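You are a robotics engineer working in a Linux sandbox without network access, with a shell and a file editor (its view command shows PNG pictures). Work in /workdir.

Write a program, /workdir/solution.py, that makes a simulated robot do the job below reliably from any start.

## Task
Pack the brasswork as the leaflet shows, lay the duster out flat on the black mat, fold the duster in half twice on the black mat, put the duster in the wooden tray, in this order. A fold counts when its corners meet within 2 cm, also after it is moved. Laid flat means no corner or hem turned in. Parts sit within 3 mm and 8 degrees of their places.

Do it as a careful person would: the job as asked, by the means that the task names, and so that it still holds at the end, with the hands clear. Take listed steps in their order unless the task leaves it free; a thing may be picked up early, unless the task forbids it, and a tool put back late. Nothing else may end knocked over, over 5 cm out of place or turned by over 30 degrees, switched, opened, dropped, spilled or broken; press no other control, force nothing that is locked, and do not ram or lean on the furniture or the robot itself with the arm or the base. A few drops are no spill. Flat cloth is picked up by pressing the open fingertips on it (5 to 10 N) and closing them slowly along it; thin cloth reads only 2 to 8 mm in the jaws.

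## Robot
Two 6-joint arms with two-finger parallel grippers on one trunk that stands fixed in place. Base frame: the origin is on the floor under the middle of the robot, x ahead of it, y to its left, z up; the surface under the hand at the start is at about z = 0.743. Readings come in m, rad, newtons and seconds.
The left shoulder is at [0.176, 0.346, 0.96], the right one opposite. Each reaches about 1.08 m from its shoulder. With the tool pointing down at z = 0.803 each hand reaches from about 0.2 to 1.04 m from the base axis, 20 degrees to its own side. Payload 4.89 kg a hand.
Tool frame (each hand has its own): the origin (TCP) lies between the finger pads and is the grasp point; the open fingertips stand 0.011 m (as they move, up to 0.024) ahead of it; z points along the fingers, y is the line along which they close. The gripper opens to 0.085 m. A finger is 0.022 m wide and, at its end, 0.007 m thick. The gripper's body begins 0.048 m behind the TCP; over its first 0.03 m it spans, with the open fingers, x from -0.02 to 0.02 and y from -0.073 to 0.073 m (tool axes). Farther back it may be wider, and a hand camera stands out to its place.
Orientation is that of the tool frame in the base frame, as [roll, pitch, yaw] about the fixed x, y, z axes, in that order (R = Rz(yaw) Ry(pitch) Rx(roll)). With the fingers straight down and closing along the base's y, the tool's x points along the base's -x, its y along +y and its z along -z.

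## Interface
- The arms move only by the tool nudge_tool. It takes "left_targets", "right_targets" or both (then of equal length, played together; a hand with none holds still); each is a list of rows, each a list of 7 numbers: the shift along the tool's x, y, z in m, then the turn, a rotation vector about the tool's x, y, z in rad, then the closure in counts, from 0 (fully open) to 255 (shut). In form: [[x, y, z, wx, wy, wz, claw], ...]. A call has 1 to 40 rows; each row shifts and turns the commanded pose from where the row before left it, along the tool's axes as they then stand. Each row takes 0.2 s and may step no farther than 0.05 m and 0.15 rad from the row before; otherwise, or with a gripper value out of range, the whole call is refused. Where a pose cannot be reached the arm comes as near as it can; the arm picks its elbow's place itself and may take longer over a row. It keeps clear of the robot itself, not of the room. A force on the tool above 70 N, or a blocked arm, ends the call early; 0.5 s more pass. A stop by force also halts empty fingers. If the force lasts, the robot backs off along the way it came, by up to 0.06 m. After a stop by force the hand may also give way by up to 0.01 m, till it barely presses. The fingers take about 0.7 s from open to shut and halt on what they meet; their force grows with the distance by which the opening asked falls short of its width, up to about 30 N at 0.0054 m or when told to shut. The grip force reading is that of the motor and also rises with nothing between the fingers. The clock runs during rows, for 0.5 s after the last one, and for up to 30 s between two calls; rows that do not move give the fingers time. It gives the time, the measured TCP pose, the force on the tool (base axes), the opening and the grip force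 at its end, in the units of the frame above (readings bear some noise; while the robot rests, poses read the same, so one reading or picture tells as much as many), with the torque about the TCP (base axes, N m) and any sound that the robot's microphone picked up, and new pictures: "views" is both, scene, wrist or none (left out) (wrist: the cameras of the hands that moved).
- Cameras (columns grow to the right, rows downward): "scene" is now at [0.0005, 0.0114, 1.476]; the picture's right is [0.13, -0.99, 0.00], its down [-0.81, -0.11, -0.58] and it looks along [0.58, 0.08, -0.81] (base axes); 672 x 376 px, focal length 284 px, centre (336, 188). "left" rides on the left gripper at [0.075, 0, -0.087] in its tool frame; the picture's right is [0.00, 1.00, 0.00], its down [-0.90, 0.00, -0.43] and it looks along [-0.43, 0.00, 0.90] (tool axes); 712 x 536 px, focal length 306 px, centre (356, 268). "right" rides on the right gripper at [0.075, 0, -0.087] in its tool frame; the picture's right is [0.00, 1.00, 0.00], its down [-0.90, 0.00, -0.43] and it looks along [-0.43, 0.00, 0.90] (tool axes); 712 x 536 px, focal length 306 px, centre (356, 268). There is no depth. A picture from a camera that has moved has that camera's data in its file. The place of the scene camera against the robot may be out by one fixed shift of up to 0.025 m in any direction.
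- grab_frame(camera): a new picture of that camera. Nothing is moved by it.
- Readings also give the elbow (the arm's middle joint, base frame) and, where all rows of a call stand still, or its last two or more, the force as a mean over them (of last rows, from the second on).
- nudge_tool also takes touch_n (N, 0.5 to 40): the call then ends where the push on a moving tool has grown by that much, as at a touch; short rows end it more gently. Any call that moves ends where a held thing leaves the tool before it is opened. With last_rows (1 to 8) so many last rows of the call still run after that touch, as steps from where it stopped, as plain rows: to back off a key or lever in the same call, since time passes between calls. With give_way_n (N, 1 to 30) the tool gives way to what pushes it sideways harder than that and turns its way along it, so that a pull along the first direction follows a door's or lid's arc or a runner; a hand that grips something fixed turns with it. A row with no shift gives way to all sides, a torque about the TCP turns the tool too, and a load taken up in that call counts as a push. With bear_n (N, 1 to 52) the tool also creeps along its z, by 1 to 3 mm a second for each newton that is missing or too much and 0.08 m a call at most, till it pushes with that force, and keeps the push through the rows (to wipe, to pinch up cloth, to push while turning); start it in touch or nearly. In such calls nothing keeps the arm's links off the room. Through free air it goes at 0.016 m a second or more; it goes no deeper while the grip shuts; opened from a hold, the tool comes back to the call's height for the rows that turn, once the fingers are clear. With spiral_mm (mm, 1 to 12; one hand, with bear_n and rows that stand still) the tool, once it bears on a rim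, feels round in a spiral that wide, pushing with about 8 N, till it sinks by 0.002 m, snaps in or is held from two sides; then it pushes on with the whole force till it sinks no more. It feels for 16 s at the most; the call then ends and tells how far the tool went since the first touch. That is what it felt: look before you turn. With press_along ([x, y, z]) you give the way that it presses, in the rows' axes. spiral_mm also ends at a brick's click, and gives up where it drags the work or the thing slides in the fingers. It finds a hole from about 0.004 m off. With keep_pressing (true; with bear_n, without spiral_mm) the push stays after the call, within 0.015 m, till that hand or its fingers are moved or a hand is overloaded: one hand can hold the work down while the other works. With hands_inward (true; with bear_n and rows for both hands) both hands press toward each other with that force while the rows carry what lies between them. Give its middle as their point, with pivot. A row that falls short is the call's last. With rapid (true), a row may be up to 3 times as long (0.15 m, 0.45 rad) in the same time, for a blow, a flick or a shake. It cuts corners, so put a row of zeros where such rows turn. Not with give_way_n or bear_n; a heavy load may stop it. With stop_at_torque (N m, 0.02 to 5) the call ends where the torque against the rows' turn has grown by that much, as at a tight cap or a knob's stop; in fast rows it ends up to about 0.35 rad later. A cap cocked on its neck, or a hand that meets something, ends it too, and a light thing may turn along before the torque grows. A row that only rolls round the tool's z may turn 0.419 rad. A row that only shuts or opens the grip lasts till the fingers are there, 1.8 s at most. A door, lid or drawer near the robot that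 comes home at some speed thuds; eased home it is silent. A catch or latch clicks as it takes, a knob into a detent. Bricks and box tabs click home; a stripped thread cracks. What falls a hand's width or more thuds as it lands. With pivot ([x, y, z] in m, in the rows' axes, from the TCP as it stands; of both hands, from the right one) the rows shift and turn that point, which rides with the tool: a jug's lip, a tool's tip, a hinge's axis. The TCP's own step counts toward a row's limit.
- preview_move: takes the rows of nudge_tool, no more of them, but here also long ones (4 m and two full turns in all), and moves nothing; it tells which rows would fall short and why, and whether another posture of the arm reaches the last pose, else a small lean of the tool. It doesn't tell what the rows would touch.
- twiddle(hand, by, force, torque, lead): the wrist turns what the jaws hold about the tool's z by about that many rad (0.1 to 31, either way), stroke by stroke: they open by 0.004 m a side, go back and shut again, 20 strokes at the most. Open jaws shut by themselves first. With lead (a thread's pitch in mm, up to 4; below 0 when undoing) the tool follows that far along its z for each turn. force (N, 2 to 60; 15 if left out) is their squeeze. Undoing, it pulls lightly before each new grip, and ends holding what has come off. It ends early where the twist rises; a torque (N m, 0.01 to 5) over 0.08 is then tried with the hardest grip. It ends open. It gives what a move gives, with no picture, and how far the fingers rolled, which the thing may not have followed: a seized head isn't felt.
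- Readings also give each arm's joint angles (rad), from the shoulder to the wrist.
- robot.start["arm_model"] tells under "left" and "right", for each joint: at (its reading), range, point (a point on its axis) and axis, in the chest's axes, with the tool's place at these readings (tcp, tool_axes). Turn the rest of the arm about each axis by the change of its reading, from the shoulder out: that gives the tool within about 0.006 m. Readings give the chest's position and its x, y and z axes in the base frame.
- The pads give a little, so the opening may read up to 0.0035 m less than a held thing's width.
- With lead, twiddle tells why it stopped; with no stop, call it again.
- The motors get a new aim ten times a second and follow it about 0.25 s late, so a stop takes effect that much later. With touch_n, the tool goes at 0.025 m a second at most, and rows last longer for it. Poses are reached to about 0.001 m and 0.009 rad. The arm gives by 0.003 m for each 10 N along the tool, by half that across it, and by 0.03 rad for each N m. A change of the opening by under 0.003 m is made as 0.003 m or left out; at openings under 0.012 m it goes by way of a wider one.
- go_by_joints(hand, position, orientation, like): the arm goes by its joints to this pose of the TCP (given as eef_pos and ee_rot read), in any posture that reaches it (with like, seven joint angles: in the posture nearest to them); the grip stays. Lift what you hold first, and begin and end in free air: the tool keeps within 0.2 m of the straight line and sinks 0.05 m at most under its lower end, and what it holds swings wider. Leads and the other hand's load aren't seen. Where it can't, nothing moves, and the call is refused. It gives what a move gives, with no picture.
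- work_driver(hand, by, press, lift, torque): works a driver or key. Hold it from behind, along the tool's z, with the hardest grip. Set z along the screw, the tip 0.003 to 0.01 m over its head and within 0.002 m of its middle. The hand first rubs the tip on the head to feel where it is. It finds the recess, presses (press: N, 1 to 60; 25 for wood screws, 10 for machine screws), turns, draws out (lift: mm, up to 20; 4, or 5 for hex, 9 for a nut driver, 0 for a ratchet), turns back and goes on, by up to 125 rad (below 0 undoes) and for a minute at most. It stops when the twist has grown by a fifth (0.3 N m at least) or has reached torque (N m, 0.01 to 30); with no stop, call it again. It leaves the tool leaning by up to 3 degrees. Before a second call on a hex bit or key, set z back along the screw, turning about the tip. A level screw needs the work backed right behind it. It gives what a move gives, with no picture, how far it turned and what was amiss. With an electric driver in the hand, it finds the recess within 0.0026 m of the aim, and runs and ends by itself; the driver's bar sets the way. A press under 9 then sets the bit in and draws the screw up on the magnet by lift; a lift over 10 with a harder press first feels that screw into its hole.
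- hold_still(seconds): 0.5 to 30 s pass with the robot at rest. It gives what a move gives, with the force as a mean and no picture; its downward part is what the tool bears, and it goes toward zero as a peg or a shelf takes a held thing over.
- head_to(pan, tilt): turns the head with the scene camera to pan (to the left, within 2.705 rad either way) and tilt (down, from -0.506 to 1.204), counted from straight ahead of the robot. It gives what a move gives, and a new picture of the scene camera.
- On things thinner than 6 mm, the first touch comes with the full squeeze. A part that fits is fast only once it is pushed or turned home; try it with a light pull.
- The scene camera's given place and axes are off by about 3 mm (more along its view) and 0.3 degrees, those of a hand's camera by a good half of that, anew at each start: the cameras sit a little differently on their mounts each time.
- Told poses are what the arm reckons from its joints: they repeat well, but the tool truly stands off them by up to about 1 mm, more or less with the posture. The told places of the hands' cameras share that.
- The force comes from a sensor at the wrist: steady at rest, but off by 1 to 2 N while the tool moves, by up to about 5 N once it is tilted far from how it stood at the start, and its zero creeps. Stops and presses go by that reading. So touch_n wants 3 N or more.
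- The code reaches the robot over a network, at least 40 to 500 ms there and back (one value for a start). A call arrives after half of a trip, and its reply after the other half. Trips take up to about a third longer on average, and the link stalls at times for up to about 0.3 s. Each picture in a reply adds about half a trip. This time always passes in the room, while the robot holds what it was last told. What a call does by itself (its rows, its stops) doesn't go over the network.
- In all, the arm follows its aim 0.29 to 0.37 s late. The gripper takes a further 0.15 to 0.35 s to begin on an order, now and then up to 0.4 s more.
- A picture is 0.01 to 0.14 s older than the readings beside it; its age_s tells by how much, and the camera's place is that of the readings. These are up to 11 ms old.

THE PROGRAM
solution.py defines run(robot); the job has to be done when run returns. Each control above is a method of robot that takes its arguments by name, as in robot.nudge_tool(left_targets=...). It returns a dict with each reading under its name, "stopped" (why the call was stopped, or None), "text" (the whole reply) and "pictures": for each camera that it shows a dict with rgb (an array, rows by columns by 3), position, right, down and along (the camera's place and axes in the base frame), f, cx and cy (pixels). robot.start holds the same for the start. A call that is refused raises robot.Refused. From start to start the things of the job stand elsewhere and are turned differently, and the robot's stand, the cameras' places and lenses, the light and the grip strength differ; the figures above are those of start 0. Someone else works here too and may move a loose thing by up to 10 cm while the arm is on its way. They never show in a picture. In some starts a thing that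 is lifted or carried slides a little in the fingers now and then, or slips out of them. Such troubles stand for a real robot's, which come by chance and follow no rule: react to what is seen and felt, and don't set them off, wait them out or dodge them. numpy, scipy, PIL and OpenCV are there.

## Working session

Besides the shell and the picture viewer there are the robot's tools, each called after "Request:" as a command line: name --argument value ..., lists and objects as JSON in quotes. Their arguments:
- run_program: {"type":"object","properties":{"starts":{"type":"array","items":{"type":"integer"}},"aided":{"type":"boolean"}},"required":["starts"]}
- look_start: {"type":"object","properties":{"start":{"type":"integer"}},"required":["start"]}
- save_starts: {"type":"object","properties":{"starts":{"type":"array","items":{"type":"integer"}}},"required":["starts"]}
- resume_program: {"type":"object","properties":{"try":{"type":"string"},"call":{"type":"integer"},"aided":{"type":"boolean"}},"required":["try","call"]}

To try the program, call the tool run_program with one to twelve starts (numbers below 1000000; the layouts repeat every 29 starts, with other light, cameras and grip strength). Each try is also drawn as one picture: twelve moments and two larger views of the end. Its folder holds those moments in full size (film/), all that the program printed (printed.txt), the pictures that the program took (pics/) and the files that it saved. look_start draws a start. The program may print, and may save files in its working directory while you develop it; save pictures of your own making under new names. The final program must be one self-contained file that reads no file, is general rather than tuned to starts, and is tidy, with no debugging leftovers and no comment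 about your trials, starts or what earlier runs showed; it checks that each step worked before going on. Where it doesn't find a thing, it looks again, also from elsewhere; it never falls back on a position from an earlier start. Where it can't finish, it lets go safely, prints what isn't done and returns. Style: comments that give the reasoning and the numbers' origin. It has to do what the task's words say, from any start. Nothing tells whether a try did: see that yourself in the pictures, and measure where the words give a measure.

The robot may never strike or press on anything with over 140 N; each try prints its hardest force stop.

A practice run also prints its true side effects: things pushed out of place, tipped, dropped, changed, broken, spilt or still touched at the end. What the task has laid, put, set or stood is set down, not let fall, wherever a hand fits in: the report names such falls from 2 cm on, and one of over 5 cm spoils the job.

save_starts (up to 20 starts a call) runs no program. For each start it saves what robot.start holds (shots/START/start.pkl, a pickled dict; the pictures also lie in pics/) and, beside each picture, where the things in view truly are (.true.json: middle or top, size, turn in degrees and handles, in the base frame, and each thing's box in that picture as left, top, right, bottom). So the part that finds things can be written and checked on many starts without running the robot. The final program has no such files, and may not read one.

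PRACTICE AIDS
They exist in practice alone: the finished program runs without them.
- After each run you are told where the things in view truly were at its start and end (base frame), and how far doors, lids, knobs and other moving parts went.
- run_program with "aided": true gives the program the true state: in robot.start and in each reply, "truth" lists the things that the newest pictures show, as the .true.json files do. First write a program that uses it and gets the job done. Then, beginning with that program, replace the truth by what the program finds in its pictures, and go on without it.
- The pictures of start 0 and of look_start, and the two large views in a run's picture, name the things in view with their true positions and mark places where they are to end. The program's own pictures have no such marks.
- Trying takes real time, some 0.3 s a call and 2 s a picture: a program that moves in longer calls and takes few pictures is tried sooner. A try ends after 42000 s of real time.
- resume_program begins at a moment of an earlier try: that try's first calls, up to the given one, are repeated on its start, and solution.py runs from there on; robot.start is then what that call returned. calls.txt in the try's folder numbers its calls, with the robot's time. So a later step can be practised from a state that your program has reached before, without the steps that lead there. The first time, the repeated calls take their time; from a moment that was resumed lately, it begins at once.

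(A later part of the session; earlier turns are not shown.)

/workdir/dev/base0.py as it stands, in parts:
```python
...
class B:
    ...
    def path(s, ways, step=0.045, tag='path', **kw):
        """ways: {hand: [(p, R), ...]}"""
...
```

```bash
cd /workdir; cat > src/a_core.py <<'E'
"""Packs the brasswork, lays the duster flat on the mat, folds it twice and puts it in the tray.

Lengths are in metres in the base frame, unless a table says millimetres. Where things stand is
found in the wrist cameras' pictures; only their shapes, colours and heights are built in.
"""
from dataclasses import dataclass

import cv2
import numpy as np
from scipy.optimize import minimize
from scipy.spatial.transform import Rotation

LEFT, RIGHT = "left", "right"
UP = np.array([0.0, 0.0, 1.0])
BENCH_Z = 0.740  # the bench's top
MAT_Z = 0.743    # the mat is 3 mm thick


class Trouble(Exception):
    """A step could not be done."""


def unit(vector):
    return np.asarray(vector, float) / max(np.linalg.norm(vector), 1e-12)


def at(xy, z):
    return np.array([xy[0], xy[1], z], float)


def bearing(vector):
    return float(np.arctan2(vector[1], vector[0]))


def toward(angle):
    return np.array([np.cos(angle), np.sin(angle)])


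def wrap(angle, period=2 * np.pi):
    return (angle + period / 2) % period - period / 2


def ramp(value, low, high):
    return np.clip((value - low) / (high - low), 0, 1)


def spin(yaw):
    return Rotation.from_rotvec(UP * yaw)


# ------------------------------------------------------------------------------------ the arms

FINGERS_DOWN = Rotation.from_matrix(np.diag([-1.0, 1.0, -1.0]))
FULL_GAP = 0.085
# From robot.start["arm_model"]: each arm swings about an upright axis, the hand hangs 0.134 m
# inward of the arm's plane, and the last joint turns 3.05 rad either way (less a margin here).
ARM_AXIS = {LEFT: np.array([0.06, 0.42]), RIGHT: np.array([0.06, -0.42])}
HAND_OFFSET = {LEFT: 0.134, RIGHT: -0.134}
WRIST_RANGE = 3.0


def down(yaw=0.0, pitch=0.0):
    """Fingers down and closing along y, tipped forward by pitch, then turned by yaw."""
    return spin(yaw) * Rotation.from_euler("y", -pitch) * FINGERS_DOWN


def heading(hand, position):
    """The yaw at which the last joint is in the middle of its range."""
    reach = np.asarray(position)[:2] - ARM_AXIS[hand]
    return bearing(reach) + np.arcsin(HAND_OFFSET[hand] / max(np.linalg.norm(reach), 0.15))


def reachable_yaw(hand, position, yaw):
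    middle = heading(hand, position)
    return middle + np.clip(wrap(yaw - middle), -WRIST_RANGE, WRIST_RANGE)


def tip_length(gap):
    """How far the fingertips stand ahead of the TCP: they swing on arcs, 11 mm open to 24 shut."""
    return float(np.interp(gap, [0.0, 0.03, 0.05, 0.07, FULL_GAP], [0.0245, 0.024, 0.022, 0.017, 0.011]))


def closure(gap):
    return float(np.clip(255 * (1 - gap / FULL_GAP), 0, 255))


def between(hand, start, end, step):
    """Poses from start to end, one for each row, turning the way that the last joint allows."""
    yaws, leans = [], []
    for position, rotation in (start, end):
        turn = rotation * FINGERS_DOWN.inv()
        middle = heading(hand, position)
        yaws.append(middle + wrap(2 * np.arctan2(*turn.as_quat()[2:]) - middle))
        leans.append(spin(-yaws[-1]) * turn)
    tip = (leans[0].inv() * leans[1]).as_rotvec()
    angle = abs(yaws[1] - yaws[0]) + np.linalg.norm(tip)
    rows = max(np.linalg.norm(end[0] - start[0]) / step, angle / 0.14)  # a row may turn 0.15 rad

    def pose(share):
        return (start[0] + share * (end[0] - start[0]),
                spin(yaws[0] + share * (yaws[1] - yaws[0])) * leans[0]
                * Rotation.from_rotvec(share * tip) * FINGERS_DOWN)
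    return pose, max(1, int(np.ceil(rows)))


class Arms:
    """Moves the hands to poses of the base frame and keeps the newest readings."""

    def __init__(self, robot):
        self.robot = robot
        self.state = dict(robot.start)
        self.claw = {hand: closure(self.gap(hand)) for hand in (LEFT, RIGHT)}
        self.camera_error = {hand: np.zeros(3) for hand in (LEFT, RIGHT)}

    def position(self, hand):
        return np.array(self.state[hand + "_eef_pos"])

    def rotation(self, hand):
        return Rotation.from_euler("xyz", self.state[hand + "_ee_rot"])

    def gap(self, hand):
        return self.state[hand + "_finger_gap"]

    def send(self, rows, **options):
        """Plays {hand: rows}; returns why that was stopped, or None."""
        count = len(next(iter(rows.values())))
        for first in range(0, count, 40):
            targets = {hand + "_targets": [[float(v) for v in row] for row in own[first:first + 40]]
                       for hand, own in rows.items()}
            self.state.update(self.robot.nudge_tool(**targets, **options))
            if self.state["stopped"]:
                break
        return self.state["stopped"]

    def rows(self, routes, step):
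        """Rows for {hand: [(position, rotation or None), ...]}; the hands pass their poses together."""
        last = {hand: (self.position(hand), self.rotation(hand)) for hand in routes}
        rows = {hand: [] for hand in routes}
        for poses in zip(*routes.values()):
            legs = {hand: between(hand, last[hand], (np.asarray(p, float), last[hand][1] if r is None else r), step)
                    for hand, (p, r) in zip(routes, poses)}
            count = max(own for _, own in legs.values())
            for hand, (pose, _) in legs.items():
                for index in range(1, count + 1):
                    (p0, r0), last[hand] = last[hand], pose(index / count)
                    shift, turn = r0.inv().apply(last[hand][0] - p0), r0.inv() * last[hand][1]
                    rows[hand].append([*shift, *turn.as_rotvec(), self.claw[hand]])
        return rows

    def move(self, routes, step=0.045, rest=0, **options):
        """Follows the routes, then rests for so many rows; returns what went amiss, or None."""
        rows = self.rows(routes, step)
        for hand in rows:
            rows[hand] += [[0] * 6 + [self.claw[hand]]] * rest
        stopped = self.send(rows, **options)
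        # A row out of reach ends the call without a stop; under bear_n the height is the robot's affair.
        axes = 2 if "bear_n" in options else 3
        short = any(np.linalg.norm((self.position(hand) - route[-1][0])[:axes]) > 0.008
                    for hand, route in routes.items())
        return stopped or ("out of reach" if short else None)

    def go(self, hand, position, rotation=None, **options):
        return self.move({hand: [(position, rotation)]}, **options)

    def shift(self, offsets, **options):
        return self.move({hand: [(self.position(hand) + offset, None)] for hand, offset in offsets.items()}, **options)

    def travel(self, hand, position, rotation, height, **options):
        """Up to the given height, across, and down to the pose."""
        here = self.position(hand)
        route = [(at(here, height), None)] if here[2] < height - 0.003 else []
        route.append((at(position, max(height, position[2])), rotation))
        if position[2] < height:
            route.append((position, rotation))
        return self.move({hand: route}, **options)

    def grip(self, hands, gap, rows=1, **options):
        """Sets the opening; over several rows it changes evenly."""
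        plan = {hand: [[0] * 6 + [claw] for claw in np.linspace(self.claw[hand], closure(gap), rows + 1)[1:]]
                for hand in hands}
        self.claw.update({hand: closure(gap) for hand in hands})
        return self.send(plan, **options)

    def look(self, hand):
        picture = self.robot.grab_frame(camera=hand)["pictures"][hand]
        return View(picture, self.rotation(hand).apply(self.camera_error[hand]))

E
cat > src/b_see.py <<'E'

# --------------------------------------------------------------------------------- the pictures

class Chart:
    """A level square grid about a point; rows run along x and columns along y."""

    def __init__(self, centre, half, cell):
        self.cell = cell
        self.size = 2 * int(half / cell) + 1
        self.origin = np.asarray(centre, float)[:2] - self.size // 2 * cell

    def place(self, row_column):
        return self.origin + np.asarray(row_column) * self.cell

    def index(self, xy):
        return (np.asarray(xy)[..., :2] - self.origin) / self.cell

    def points(self, z):
        xy = self.place(np.moveaxis(np.indices((self.size, self.size)), 0, -1))
        return np.dstack([xy, np.full(xy.shape[:2], z)])


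class View:
    """A picture with its camera, and its colours as logarithms, which shade changes little."""

    BENCH_TINT = (-0.30, -0.20)  # log(R/G) and log(B/G) of the green bench under white light

    def __init__(self, picture, correction=0.0):
        self.rgb = picture["rgb"]
        self.eye = np.array(picture["position"]) + correction
        self.axes = np.array([picture["right"], picture["down"], picture["along"]], float)
        self.focal = picture["f"]
        self.centre = np.array([picture["cx"], picture["cy"]], float)
        red, green, blue = np.moveaxis(np.log(self.rgb.astype(np.float32) + 8), -1, 0)
        self.red, self.blue, self.light = red - green, blue - green, green - np.log(140, dtype=np.float32)
        # The bench serves as the grey card against the camera's colour cast and exposure.
        bench = (self.red < -0.2) & (self.blue < -0.03) & (self.blue > -0.5) & (self.rgb[..., 1] > 50)
        if bench.sum() > 2000:
            self.red += self.BENCH_TINT[0] - np.median(self.red[bench])
            self.blue += self.BENCH_TINT[1] - np.median(self.blue[bench])
            self.light -= np.median(self.light[bench])
        self.warm = self.red - self.blue  # bench -0.1, grey 0, wood 0.3, copper 0.65, brass 0.5 to 1.5
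        self.green = ramp(-self.red, 0.12, 0.22) * ramp(-self.blue, -0.05, 0.08) * (1 - ramp(self.warm, 0.1, 0.3))

    def project(self, points):
        """Pixel coordinates (column, row), with the first pixel's middle at 0.5."""
        local = (np.asarray(points) - self.eye) @ self.axes.T
        return self.centre + self.focal * local[..., :2] / np.maximum(local[..., 2:], 1e-3)

    def point(self, pixels, z):
        """Where the rays through these pixels meet the height z."""
        flat = (np.asarray(pixels, float) - self.centre) / self.focal
        rays = np.concatenate([flat, np.ones_like(flat[..., :1])], -1) @ self.axes
        return self.eye + rays * ((z - self.eye[2]) / np.minimum(rays[..., 2:], -1e-3))

    def sample(self, image, points, outside=0.0):
        """The image's values at a two-dimensional array of points."""
        pixels = (self.project(points) - 0.5).astype(np.float32)
        return cv2.remap(image.astype(np.float32), pixels[..., 0], pixels[..., 1], cv2.INTER_LINEAR,
                         borderMode=cv2.BORDER_CONSTANT, borderValue=outside)


def search(cost, start, steps, rounds=2):
    """Nelder-Mead from start, begun anew with smaller steps so that it doesn't stall on pixel edges."""
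    best, steps = np.zeros(len(start)), np.asarray(steps, float)
    for size in 0.3 ** np.arange(rounds):
        simplex = best + size * np.vstack([np.zeros(len(start)), np.eye(len(start))])
        best = minimize(lambda v: cost(start + v * steps), best, method="Nelder-Mead",
                        options={"initial_simplex": simplex, "xatol": 0.15 * size, "fatol": np.inf}).x
    return start + best * steps

E
cat > src/c_shapes.py <<'E'

# --------------------------------------------------------------- finding the brasswork by its shape
# A thing is a list of convex pieces, each of one stuff. It is found by painting it into the
# picture and moving it till the painted stuffs agree best with the colours there.

ANY, BRASS, COPPER, GREY, WOOD, HOLE = range(6)
RING = toward(np.linspace(0, 2 * np.pi, 24, endpoint=False)).T
SQUARE = np.array([[1, 1], [-1, 1], [-1, -1], [1, -1]])


def piece(stuff, section, *levels):
    """A cross-section scaled through (height, size) levels, in millimetres; it rests on its first level."""
    points = np.vstack([np.c_[section * size, np.full(len(section), height)] for height, size in levels])
    return stuff, points / 1000, UP, levels[0][0] / 1000


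def lens(stuff, radius, back, front):
    """A disc on the lamp's +x face, 32 mm up."""
    points = np.vstack([np.c_[np.full(len(RING), x), RING * radius + [0, 32]] for x in (back, front)])
    return stuff, points / 1000, np.array([1.0, 0.0, 0.0]), back / 1000


@dataclass(eq=False)
class Kind:
    name: str
    pieces: list
    height: float
    radius: float  # of the circle round its widest place
    width: float   # where the jaws take it
    tips: float    # the fingertips' height over its foot, so that they stay over the block's top


# Profiles measured in close-ups from the wrist camera; the origin is the middle of the foot.
LAMP = Kind("engine lamp", [
    piece(BRASS, SQUARE, (0, 15.8), (44, 15.8)), lens(BRASS, 11.5, 16, 19), lens(GREY, 7.5, 19, 19),
    piece(BRASS, RING, (44, 10), (57, 9)), piece(COPPER, RING, (57, 12.2), (59, 12), (63, 8.5), (66, 2))],
    height=0.066, radius=0.023, width=0.032, tips=0.025)
VALVE = Kind("safety valve", [
    piece(COPPER, RING, (0, 18.6), (7.5, 18.6)), piece(COPPER, RING, (7.5, 10), (39, 9.3)),
    piece(BRASS, RING, (39, 9.3), (56, 15.5), (58, 15.5)), piece(GREY, RING, (58, 11.2))],
    height=0.058, radius=0.019, width=0.031, tips=0.036)
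CUP = Kind("grease cup", [
    piece(BRASS, RING, (0, 13), (28, 13)), piece(COPPER, RING, (28, 14.3), (34.5, 14.3))],
    height=0.036, radius=0.015, width=0.029, tips=0.021)
WHISTLE = Kind("whistle", [
    piece(BRASS, RING, (0, 10), (17, 10), (21, 9)), piece(BRASS, RING, (21, 5), (30, 5)),
    piece(BRASS, RING, (30, 9), (66.5, 9)), piece(BRASS, RING, (66.5, 3), (73.5, 3), (75, 1.5))],
    height=0.075, radius=0.010, width=0.018, tips=0.040)

# The leaflet's steps in their order: the kind, the socket's place in the block and its half width
# (mm; x runs from the row of small round sockets to the lamps' row). The lenses face the round row.
PACKING = [(LAMP, (28, 60), 17), (LAMP, (28, -60), 17), (VALVE, (28, 0), 20),
           (CUP, (-30, 60), 14), (CUP, (-30, -60), 14), (WHISTLE, (-30, 0), 11)]
BLOCK_HALF = np.array([0.060, 0.095])
BLOCK_TOP = 0.764
SOCKET_DEPTH = 0.014
BLOCK = Kind("carrying block", [
    piece(ANY, SQUARE * BLOCK_HALF, (0, 1000), (24, 1000)), piece(WOOD, SQUARE * BLOCK_HALF, (24, 995))]
    + [piece(HOLE, (SQUARE if kind is LAMP else RING) * half + place, (24, 1)) for kind, place, half in PACKING],
    height=0.024, radius=0.113, width=0.12, tips=0.0)


@dataclass(eq=False)
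class Thing:
    kind: Kind
    foot: np.ndarray
    rotation: Rotation
    match: float = 0.0  # how well the picture agreed with it, from -1 to 1

    @property
    def yaw(self):
        return bearing(self.rotation.apply([1, 0, 0]))

    @property
    def middle(self):
        return self.foot + self.rotation.apply(UP * self.kind.height / 2)

    def moved(self, shift, turn=(0, 0, 0)):
        """Shifted, and turned about its foot."""
        return Thing(self.kind, self.foot + shift, Rotation.from_rotvec(turn) * self.rotation)

    def outlines(self, view):
        """(stuff, pixels) of its pieces, the hidden ones first."""
        matrix = self.rotation.as_matrix()
        eye = (view.eye - self.foot) @ matrix
        order = []
        for stuff, points, normal, level in self.kind.pieces:
            order.insert(len(order) if eye @ normal > level else 0,
                         (stuff, view.project(points @ matrix.T + self.foot)))
        return order


def paint(view, things, image, corner=0.0, zoom=1, only=None):
    """Paints the things' stuffs (or only this one value) into a window of the picture."""
    for thing in things:
        for stuff, pixels in thing.outlines(view):
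            sixteenths = np.round(np.clip((pixels - corner) * zoom - 0.5, -5000, 5000) * 16).astype(np.int32)
            cv2.fillConvexPoly(image, cv2.convexHull(sixteenths), stuff if only is None else only, cv2.LINE_8, 4)
    return image


def silhouette(view, things, grow=0):
    mask = paint(view, things, np.zeros(view.light.shape, np.uint8), only=1)
    return cv2.dilate(mask, np.ones((2 * grow + 1,) * 2, np.uint8)) > 0


def evidence(view, block=None):
    """For each stuff, how well each pixel agrees with it, from -1 to 1."""
    glare = ramp(view.light, 0.25, 0.45)
    metal = np.maximum(ramp(view.warm, 0.1, 0.5), glare * ramp(view.warm, 0.0, 0.2))
    coppery = ramp(view.red / np.maximum(view.warm, 0.1), 0.24, 0.40)  # brass to 0.27, copper from 0.37
    if block is not None:  # in front of the brown block a thing has to be yellow or bright to count
        plain = np.maximum(ramp(-view.blue, 0.35, 0.55) * (1 - coppery), ramp(view.warm, 0.4, 0.6) * ramp(view.light, -0.3, 0))
        metal = np.where(silhouette(view, [block], 1), plain, metal)
    grey = 1 - ramp(np.hypot(view.red, view.blue), 0.1, 0.3)
    hole = ramp(-(view.light + view.red), 0.4, 0.8) * (1 - view.green)  # little red: blue felt or dark wall
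    wood = np.maximum(ramp(view.warm, 0.02, 0.15), glare) * (1 - hole) * (1 - view.green)
    shares = [np.full_like(metal, 0.5), metal * (1 - 0.6 * coppery), metal * (0.4 + 0.6 * coppery), grey, wood, hole]
    return 2 * np.array(shares, np.float32) - 1


class Matcher:
    """Scores things against one window of a picture, enlarged for sub-pixel edges."""

    def __init__(self, view, layers, thing, margin, zoom):
        pixels = np.vstack([pixels for _, pixels in thing.outlines(view)])
        margin = margin * view.focal / np.linalg.norm(thing.middle - view.eye)
        size = np.array(layers.shape[:0:-1])
        self.corner = np.clip(pixels.min(0) - margin, 0, size - 2).astype(int)
        end = np.clip(pixels.max(0) + margin, self.corner + 2, size).astype(int)
        window = layers[:, self.corner[1]:end[1], self.corner[0]:end[0]]
        self.layers = np.array([cv2.resize(layer, None, fx=zoom, fy=zoom) for layer in window])
        self.view, self.zoom = view, zoom

    def score(self, *things):
        """The summed agreement, and the area that it was summed over, in pixels."""
        stuffs = paint(self.view, things, np.zeros(self.layers.shape[1:], np.uint8), self.corner, self.zoom).ravel()
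        painted = np.flatnonzero(stuffs)
        total = self.layers.reshape(len(self.layers), -1)[stuffs[painted], painted].sum()
        return total / self.zoom ** 2, len(painted) / self.zoom ** 2

    def fit(self, thing, shifts, turns=(), rounds=2, carried=lambda thing: []):
        """Moves the thing along these steps and about these turns to its best place: (score, thing)."""
        ways = np.array([[*shift, 0, 0, 0] for shift in shifts] + [[0, 0, 0, *turn] for turn in turns])

        def placed(amounts):
            return thing.moved(*np.split(amounts @ ways, 2))

        def cost(amounts):
            other = placed(amounts)
            return -self.score(other, *carried(other))[0]
        best = placed(search(cost, np.zeros(len(ways)), np.ones(len(ways)), rounds))
        total, area = self.score(best, *carried(best))
        best.match = total / max(area, 1)
        return total, best


LEVEL = np.eye(3)[:2]


def seat(block, index):
    """The part of this step of the leaflet, as it sits in the block."""
    kind, place, _ = PACKING[index]
    foot = block.foot + block.rotation.apply(at(np.array(place) / 1000, BLOCK.height - SOCKET_DEPTH))
    return Thing(kind, foot, block.rotation * spin(np.pi))


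def find_block(view):
    """The block anywhere in the picture, by a pattern of wood and holes in a green border; or None."""
    layers = evidence(view)
    chart = Chart(view.point(view.centre, BLOCK_TOP), 0.5, 0.004)
    points = chart.points(BLOCK_TOP)
    wood, hole = (view.sample(layers[stuff], points) for stuff in (WOOD, HOLE))
    green = view.sample(view.green, points)
    pattern = Chart((0, 0), 0.13, chart.cell).points(0)
    best = (-np.inf, None)
    for yaw in np.radians(np.arange(-180, 180, 10)):
        local = (pattern @ spin(yaw).as_matrix())[..., :2]
        beyond = (np.abs(local) - BLOCK_HALF).max(-1)
        holes = np.any([np.linalg.norm(local * 1000 - place, axis=-1) < half for _, place, half in PACKING], axis=0)
        score = sum(cv2.matchTemplate(image, weight * mask.astype(np.float32), cv2.TM_CCORR) for image, weight, mask in (
            (wood, 1, (beyond < 0) & ~holes), (hole, 2, holes), (green, 1, (beyond > 0.005) & (beyond < 0.02))))
        peak = np.unravel_index(score.argmax(), score.shape)
        if score[peak] > best[0]:
            best = (score[peak], Thing(BLOCK, at(chart.place(np.array(peak) + len(pattern) // 2), BENCH_Z), spin(yaw)))
    matcher = Matcher(view, layers, best[1], 0.02, 1)
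    _, block = max((matcher.fit(best[1].moved(0, UP * turn), 0.004 * LEVEL, [0.05 * UP]) for turn in (0, np.pi)),
                   key=lambda fit: fit[0])
    return block if block.match > 0.45 else None


def fit_part(view, layers, guess, step, zoom, any_yaw=False):
    """The standing part near the guess: (score, part). A lamp's lens is tried on all four faces."""
    matcher = Matcher(view, layers, guess, 0.006 + 3 * step, zoom)
    if guess.kind is not LAMP:
        return matcher.fit(guess, step * LEVEL)
    turns = np.radians([0, 30, 60]) if any_yaw else [0]
    _, box = max((matcher.fit(guess.moved(0, UP * turn), step * LEVEL, [0.15 * UP], rounds=1) for turn in turns),
                 key=lambda fit: fit[0])
    return max((matcher.fit(box.moved(0, UP * quarter * np.pi / 2), 0.001 * LEVEL, [0.04 * UP]) for quarter in range(4)),
               key=lambda fit: fit[0])


def find_parts(view, block, packed):
    """The loose parts in the picture: each patch of metal on the bench is explained by the best shape."""
    layers = evidence(view, block)
    known = silhouette(view, packed, 2)
    layers[:, known] = np.minimum(layers[:, known], 0)
    # A seed is metal with bench round it: that leaves out the leaflet's drawings, the tray and the duster.
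    size = view.focal * 0.012 / (view.eye[2] - BENCH_Z)
    benchy = cv2.blur(view.green, (int(7 * size),) * 2) > 0.2
    seeds = (np.maximum(layers[BRASS], layers[COPPER]) > 0.3) & benchy
    parts = []
    for _ in range(14):
        density = cv2.GaussianBlur(seeds.astype(np.float32), (0, 0), size / 2)
        row, column = np.unravel_index(density.argmax(), density.shape)
        if density[row, column] < 0.45:
            break
        fits = [fit_part(view, layers, Thing(kind, at(view.point([column, row], BENCH_Z + share * kind.height), BENCH_Z),
                                             spin(0)), 0.004, 2, any_yaw=True)
                for kind in (LAMP, VALVE, CUP, WHISTLE) for share in (0.25, 0.8)]
        _, part = max(fits, key=lambda fit: fit[0])
        seeds = cv2.circle(seeds.astype(np.uint8), (int(column), int(row)), int(size), 0, -1) > 0
        if part.match > 0.5:
            parts.append(part)
            known = silhouette(view, [part], 1)
            layers[:, known] = np.minimum(layers[:, known], 0)
            seeds &= ~silhouette(view, [part], 3)
    return parts

E
cat > dev/lib.py <<'E'
import sys,pickle,glob,json,time,os
for _f in sorted(glob.glob('/workdir/src/[a-y]_*.py')): exec(compile(open(_f).read(),_f,'exec'))
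from PIL import Image, ImageDraw
np.set_printoptions(suppress=True,precision=3,linewidth=200)
def loadview(path):
    d=json.load(open(path.replace('.png','.json'))); d['rgb']=np.array(Image.open(path).convert('RGB')); return View(d)
def overlay(view,things,zoom=1):
    im=paint(view,things,np.zeros((view.light.shape[0]*zoom,view.light.shape[1]*zoom),np.uint8),0,zoom)
    o=cv2.resize(view.rgb,None,fx=zoom,fy=zoom); o[cv2.Laplacian(im,cv2.CV_8U)>0]=(255,0,255); return o[::-1,::-1]
def sheet(ims,cols,out='/workdir/dev/m.png',labels=None):
    h=max(i.shape[0] for i in ims); w=max(i.shape[1] for i in ims)
    M=Image.new('RGB',(w*cols,h*((len(ims)+cols-1)//cols)))
    for k,i in enumerate(ims):
        i=Image.fromarray(np.ascontiguousarray(i))
        if labels: ImageDraw.Draw(i).text((3,3),str(labels[k]),fill=(255,0,255))
        M.paste(i,(w*(k%cols),h*(k//cols)))
    M.save(out)
E
cat > dev/t.py <<'E'
exec(open('/workdir/dev/lib.py').read())
ims=[]
for f in sorted(glob.glob('runs/010_*/survey*.pkl')):
    d=pickle.load(open(f,'rb')); v=View(d['pic']); t0=time.time()
    b=find_block(v); t1=time.time()
    tb=[t for t in d['truth'] if t['name']=='carrying block'][0]
    P=find_parts(v,b,[])
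    T=[t for t in d['truth'] if t['name'] in ('engine lamp','safety valve','grease cup','whistle')]
    s=''
    for p in P:
        t=min(T,key=lambda t:np.linalg.norm(np.array(t['centre'])[:2]-p.foot[:2]))
        s+=' %s%s(%.0f,%.2f%s)'%(p.kind.name[0],'' if t['name']==p.kind.name else '!!!',np.linalg.norm(np.array(t['centre'])[:2]-p.foot[:2])*1000,p.match,',%d'%np.degrees(wrap(p.yaw-np.radians(t['yaw']-90))) if p.kind is LAMP else '')
    print(f[14:],(b.foot-tb['centre'])[:2]*1000,round(b.yaw,3),round(b.match,2),len(T),len(P),s,'%.1f %.1f'%(t1-t0,time.time()-t1),flush=True)
E
python dev/t.py
```

```text
30/survey.pkl [-1.863  1.433] 0.001 0.86 6 6  e(2,0.84,88) e(2,0.78,0) g(2,0.79) g(1,0.84) w(1,0.84) s(1,0.62) 0.3 2.4
30/survey2.pkl [-0.849  0.487] 0.001 0.91 6 5  s(1,0.74) e(1,0.58,1) g(0,0.83) e(1,0.68,-1) w(0,0.82) 0.3 2.7
31/survey.pkl [-3.366  0.452] -0.005 0.76 6 6  e(2,0.83,2) e(3,0.77,-1) g(2,0.83) g(3,0.89) s(2,0.66) w(1,0.89) 0.1 1.3
31/survey2.pkl [-0.247 -0.328] 0.002 0.9 6 6  e(1,0.82,0) e(2,0.74,0) g(1,0.83) g(1,0.89) s(0,0.67) w(1,0.88) 0.1 1.4
32/survey.pkl [-1.498  1.47 ] 0.01 0.6 6 6  s(0,0.72) e(2,0.78,0) e(1,0.79,176) g(0,0.83) g(0,0.87) w(1,0.92) 0.1 1.9
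32/survey2.pkl [-1.002  1.075] 0.001 0.89 6 6  s(0,0.74) g(1,0.82) g(0,0.85) e(1,0.75,-1) w(1,0.88) e(2,0.55,0) 0.2 3.5
33/survey.pkl [1.508 0.573] -0.004 0.89 6 6  e(2,0.81,0) e(5,0.80,0) g(3,0.72) g(4,0.93) s(3,0.71) w(3,0.81) 0.2 1.5
33/survey2.pkl [2.697 1.303] -0.002 0.91 6 5  e(2,0.64,0) e(5,0.74,0) s(4,0.77) g(3,0.68) g(3,0.83) 0.1 1.5
34/survey.pkl [0.489 0.587] 0.002 0.89 6 6  e(3,0.77,-179) e(1,0.76,0) s(2,0.77) g(1,0.88) g(1,0.90) w(2,0.82) 0.1 1.2
34/survey2.pkl [0.803 0.754] -0.003 0.94 6 5  e(2,0.82,0) g(1,0.81) e(1,0.71,0) g(1,0.75) w(1,0.90) 0.2 2.7
35/survey.pkl [-1.416  3.864] -0.004 0.92 6 5  s(3,0.70) g(3,0.77) e(4,0.62,0) e(2,0.79,0) w(5,0.73) 0.2 1.7
35/survey2.pkl [-0.839  4.299] 0.006 0.93 6 5  e(3,0.79,0) e(4,0.59,1) g(3,0.77) w(5,0.86) w!!!(6,0.59) 0.2 2.6
36/survey.pkl [ 2.437 -0.209] 0.001 0.9 6 6  e(5,0.83,0) e(3,0.79,0) s(3,0.72) g(3,0.86) g(3,0.88) w(3,0.84) 0.1 1.2
36/survey2.pkl [ 2.159 -0.078] 0.001 0.93 6 6  e(2,0.83,0) e(4,0.77,0) s(3,0.74) w!!!(6,0.68) w(3,0.61) w!!!(6,0.61) 0.1 1.6
37/survey.pkl [-1.135  0.702] 0.0 0.84 6 6  e(2,0.84,0) e(1,0.83,0) s(1,0.75) g(1,0.88) g(1,0.91) w(2,0.89) 0.1 1.3
37/survey2.pkl [-0.741  0.461] 0.003 0.95 6 5  e(3,0.86,0) e(1,0.85,1) s(2,0.78) g(2,0.89) w(3,0.89) 0.1 1.7
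38/survey.pkl [-0.872 -0.566] 0.0 0.9 6 5  e(3,0.78,0) e(2,0.76,179) g(1,0.87) w(3,0.89) s(1,0.57) 0.1 1.7
38/survey2.pkl [-0.798 -0.151] 0.002 0.89 6 5  e(3,0.74,-88) e(2,0.67,0) g(2,0.83) w(3,0.86) s(1,0.58) 0.2 2.3
39/survey.pkl [-4.016  1.978] -0.006 0.78 6 6  e(3,0.75,0) g(3,0.79) e(2,0.65,1) s(3,0.74) g(3,0.86) w(2,0.87) 0.1 1.4
39/survey2.pkl [-2.798  1.664] 0.001 0.93 6 6  e(3,0.77,1) e(2,0.64,3) g(2,0.79) g(3,0.61) s(2,0.76) w(2,0.89) 0.1 1.4
40/survey.pkl [-0.674  0.492] 0.003 0.85 6 6  e(1,0.78,179) e(1,0.70,-179) g(1,0.94) s(1,0.69) g(1,0.88) w(2,0.82) 0.1 1.3
40/survey2.pkl [ 0.707 -0.994] 0.001 0.9 6 5  s(2,0.77) e(2,0.71,0) e(1,0.65,-179) g(2,0.85) w(2,0.82) 0.1 1.4
41/survey.pkl [-0.755 -0.597] -0.001 0.87 6 6  e(2,0.82,-3) g(1,0.82) g(1,0.94) w(1,0.83) s(2,0.65) e(1,0.74,-2) 0.1 2.0
41/survey2.pkl [-0.238 -1.325] 0.003 0.9 6 5  e(3,0.71,1) s(2,0.74) g(2,0.80) e(1,0.72,-2) w(1,0.90) 0.1 2.4
```

```bash
cd /workdir; python - <<'E'
import re
s=open('src/c_shapes.py').read()
s=s.replace('''    coppery = ramp(view.red / np.maximum(view.warm, 0.1), 0.24, 0.40)  # brass to 0.27, copper from 0.37
''','''    coppery = ramp(view.red / np.maximum(view.warm, 0.1), 0.24, 0.40)  # brass to 0.27, copper from 0.37
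    # A top that mirrors the lamp burns out white; unlike the floor or the leaflet, it is a small island.
    burnt = (view.rgb[..., :2].min(-1) > 225) & (view.warm < 0.35)
    _, islands, stats, _ = cv2.connectedComponentsWithStats(((view.light > 0.2) & (view.green < 0.5)).astype(np.uint8))
    burnt &= (stats[:, cv2.CC_STAT_AREA] < (0.05 * view.focal / (view.eye[2] - BLOCK_TOP)) ** 2)[islands]
    metal = np.maximum(metal, burnt)
    brass, copper = np.maximum(1 - 0.6 * coppery, 0.9 * burnt), np.maximum(0.4 + 0.6 * coppery, 0.9 * burnt)
''')
s=s.replace("metal * (1 - 0.6 * coppery), metal * (0.4 + 0.6 * coppery), grey","metal * brass, metal * copper, grey")
open('src/c_shapes.py','w').write(s)
t=open('dev/t.py').read()
t=t.replace("    print(f[14:]","    if len(P)!=6 or '!' in s or min(p.match for p in P)<0.6: ims.append(overlay(v,P+[b],2)[400:,300:1100])\n    print(f[14:]")+"sheet(ims[:6],2)\n"
open('dev/t.py','w').write(t)
E
python dev/t.py
```

```text
30/survey.pkl [-1.863  1.433] 0.001 0.86 6 6  e(3,0.84,88) e(2,0.78,0) g(2,0.79) g(1,0.84) w(1,0.84) s(1,0.62) 0.3 1.3
30/survey2.pkl [-0.849  0.487] 0.001 0.91 6 6  e(1,0.79,2) e(2,0.73,-1) s(1,0.74) g(0,0.83) g(1,0.59) w(0,0.82) 0.2 1.4
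31/survey.pkl [-3.366  0.452] -0.005 0.76 6 6  e(2,0.83,2) e(3,0.77,-1) g(2,0.83) g(3,0.89) s(2,0.66) w(1,0.89) 0.2 1.4
31/survey2.pkl [-0.247 -0.328] 0.002 0.9 6 6  e(1,0.82,0) e(2,0.76,0) g(1,0.83) g(1,0.89) s(0,0.67) w(1,0.88) 0.2 1.4
32/survey.pkl [-1.498  1.47 ] 0.01 0.6 6 7  e(1,0.82,176) e(2,0.80,0) s(0,0.72) g(0,0.83) g(0,0.87) w(1,0.92) w!!!(582,0.67) 0.1 1.4
32/survey2.pkl [-1.002  1.075] 0.001 0.89 6 6  s(0,0.74) g(1,0.82) g(0,0.85) e(2,0.70,0) e(1,0.79,0) w(1,0.88) 0.2 1.3
33/survey.pkl [1.508 0.573] -0.004 0.89 6 6  e(2,0.82,0) e(5,0.82,0) g(3,0.74) g(4,0.93) s(3,0.71) w(3,0.82) 0.2 1.3
33/survey2.pkl [2.697 1.303] -0.002 0.91 6 6  e(5,0.75,0) e(2,0.72,0) s(4,0.77) g(3,0.68) g(3,0.83) w(3,0.74) 0.1 1.3
34/survey.pkl [0.489 0.587] 0.002 0.89 6 6  e(1,0.76,0) e(3,0.77,-179) s(2,0.77) g(1,0.88) g(1,0.90) w(2,0.82) 0.1 1.2
34/survey2.pkl [0.803 0.754] -0.003 0.94 6 6  e(2,0.82,0) e(0,0.86,-1) s(1,0.72) g(1,0.81) g(1,0.75) w(1,0.90) 0.2 1.6
35/survey.pkl [-1.416  3.864] -0.004 0.92 6 6  e(2,0.83,0) e(4,0.85,0) s(3,0.70) g(3,0.77) g(3,0.59) w(5,0.73) 0.2 1.2
35/survey2.pkl [-0.839  4.299] 0.006 0.93 6 7  e(3,0.83,0) e(4,0.85,0) g(3,0.77) g(3,0.63) s(2,0.74) e!!!(339,0.96,-141) w(5,0.86) 0.2 1.8
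36/survey.pkl [ 2.437 -0.209] 0.001 0.9 6 8  e(5,0.84,0) e(3,0.79,0) s(3,0.72) g(3,0.86) g(3,0.88) e(178,0.57,-62) w(3,0.84) g!!!(263,0.53) 0.1 1.6
36/survey2.pkl [ 2.159 -0.078] 0.001 0.93 6 6  e(2,0.84,0) e(4,0.80,2) g(3,0.64) s(3,0.74) g(3,0.61) w(3,0.84) 0.2 1.4
37/survey.pkl [-1.135  0.702] 0.0 0.84 6 6  e(2,0.84,-1) e(1,0.83,0) s(1,0.75) g(1,0.88) g(1,0.91) w(2,0.89) 0.1 1.2
37/survey2.pkl [-0.741  0.461] 0.003 0.95 6 6  e(3,0.88,0) e(1,0.86,1) s(2,0.78) g(2,0.65) g(2,0.89) w(3,0.89) 0.1 1.4
38/survey.pkl [-0.872 -0.566] 0.0 0.9 6 6  e(3,0.78,0) e(2,0.76,179) g(1,0.87) w(3,0.89) s(1,0.60) w!!!(1,0.60) 0.1 1.4
38/survey2.pkl [-0.798 -0.151] 0.002 0.89 6 6  e(3,0.78,-87) e(2,0.72,0) g(2,0.83) e!!!(329,0.96,14) w(3,0.86) s(1,0.69) 0.2 2.6
39/survey.pkl [-4.016  1.978] -0.006 0.78 6 6  e(3,0.78,0) e(2,0.73,-1) g(3,0.79) s(3,0.74) g(3,0.86) w(2,0.87) 0.2 1.3
39/survey2.pkl [-2.798  1.664] 0.001 0.93 6 7  e(3,0.84,1) e(2,0.81,1) g(2,0.79) g(3,0.62) s(2,0.76) w(2,0.89) e!!!(335,0.89,-93) 0.2 2.0
40/survey.pkl [-0.674  0.492] 0.003 0.85 6 7  e(1,0.78,179) e(1,0.70,-179) g(1,0.94) s(1,0.69) g(1,0.88) w(2,0.82) g!!!(397,0.62) 0.2 1.5
40/survey2.pkl [ 0.707 -0.994] 0.001 0.9 6 6  s(2,0.77) e(1,0.67,-178) e(2,0.77,0) g(2,0.85) g(2,0.67) w(2,0.82) 0.2 1.7
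41/survey.pkl [-0.755 -0.597] -0.001 0.87 6 6  e(2,0.84,-3) g(1,0.82) g(1,0.94) w(1,0.83) s(2,0.65) e(1,0.74,-2) 0.2 2.2
41/survey2.pkl [-0.238 -1.325] 0.003 0.9 6 7  e(3,0.77,1) s(2,0.74) e(1,0.75,-3) g(2,0.80) w!!!(6,0.69) w(1,0.90) e!!!(341,0.93,-131) 0.2 1.6
```

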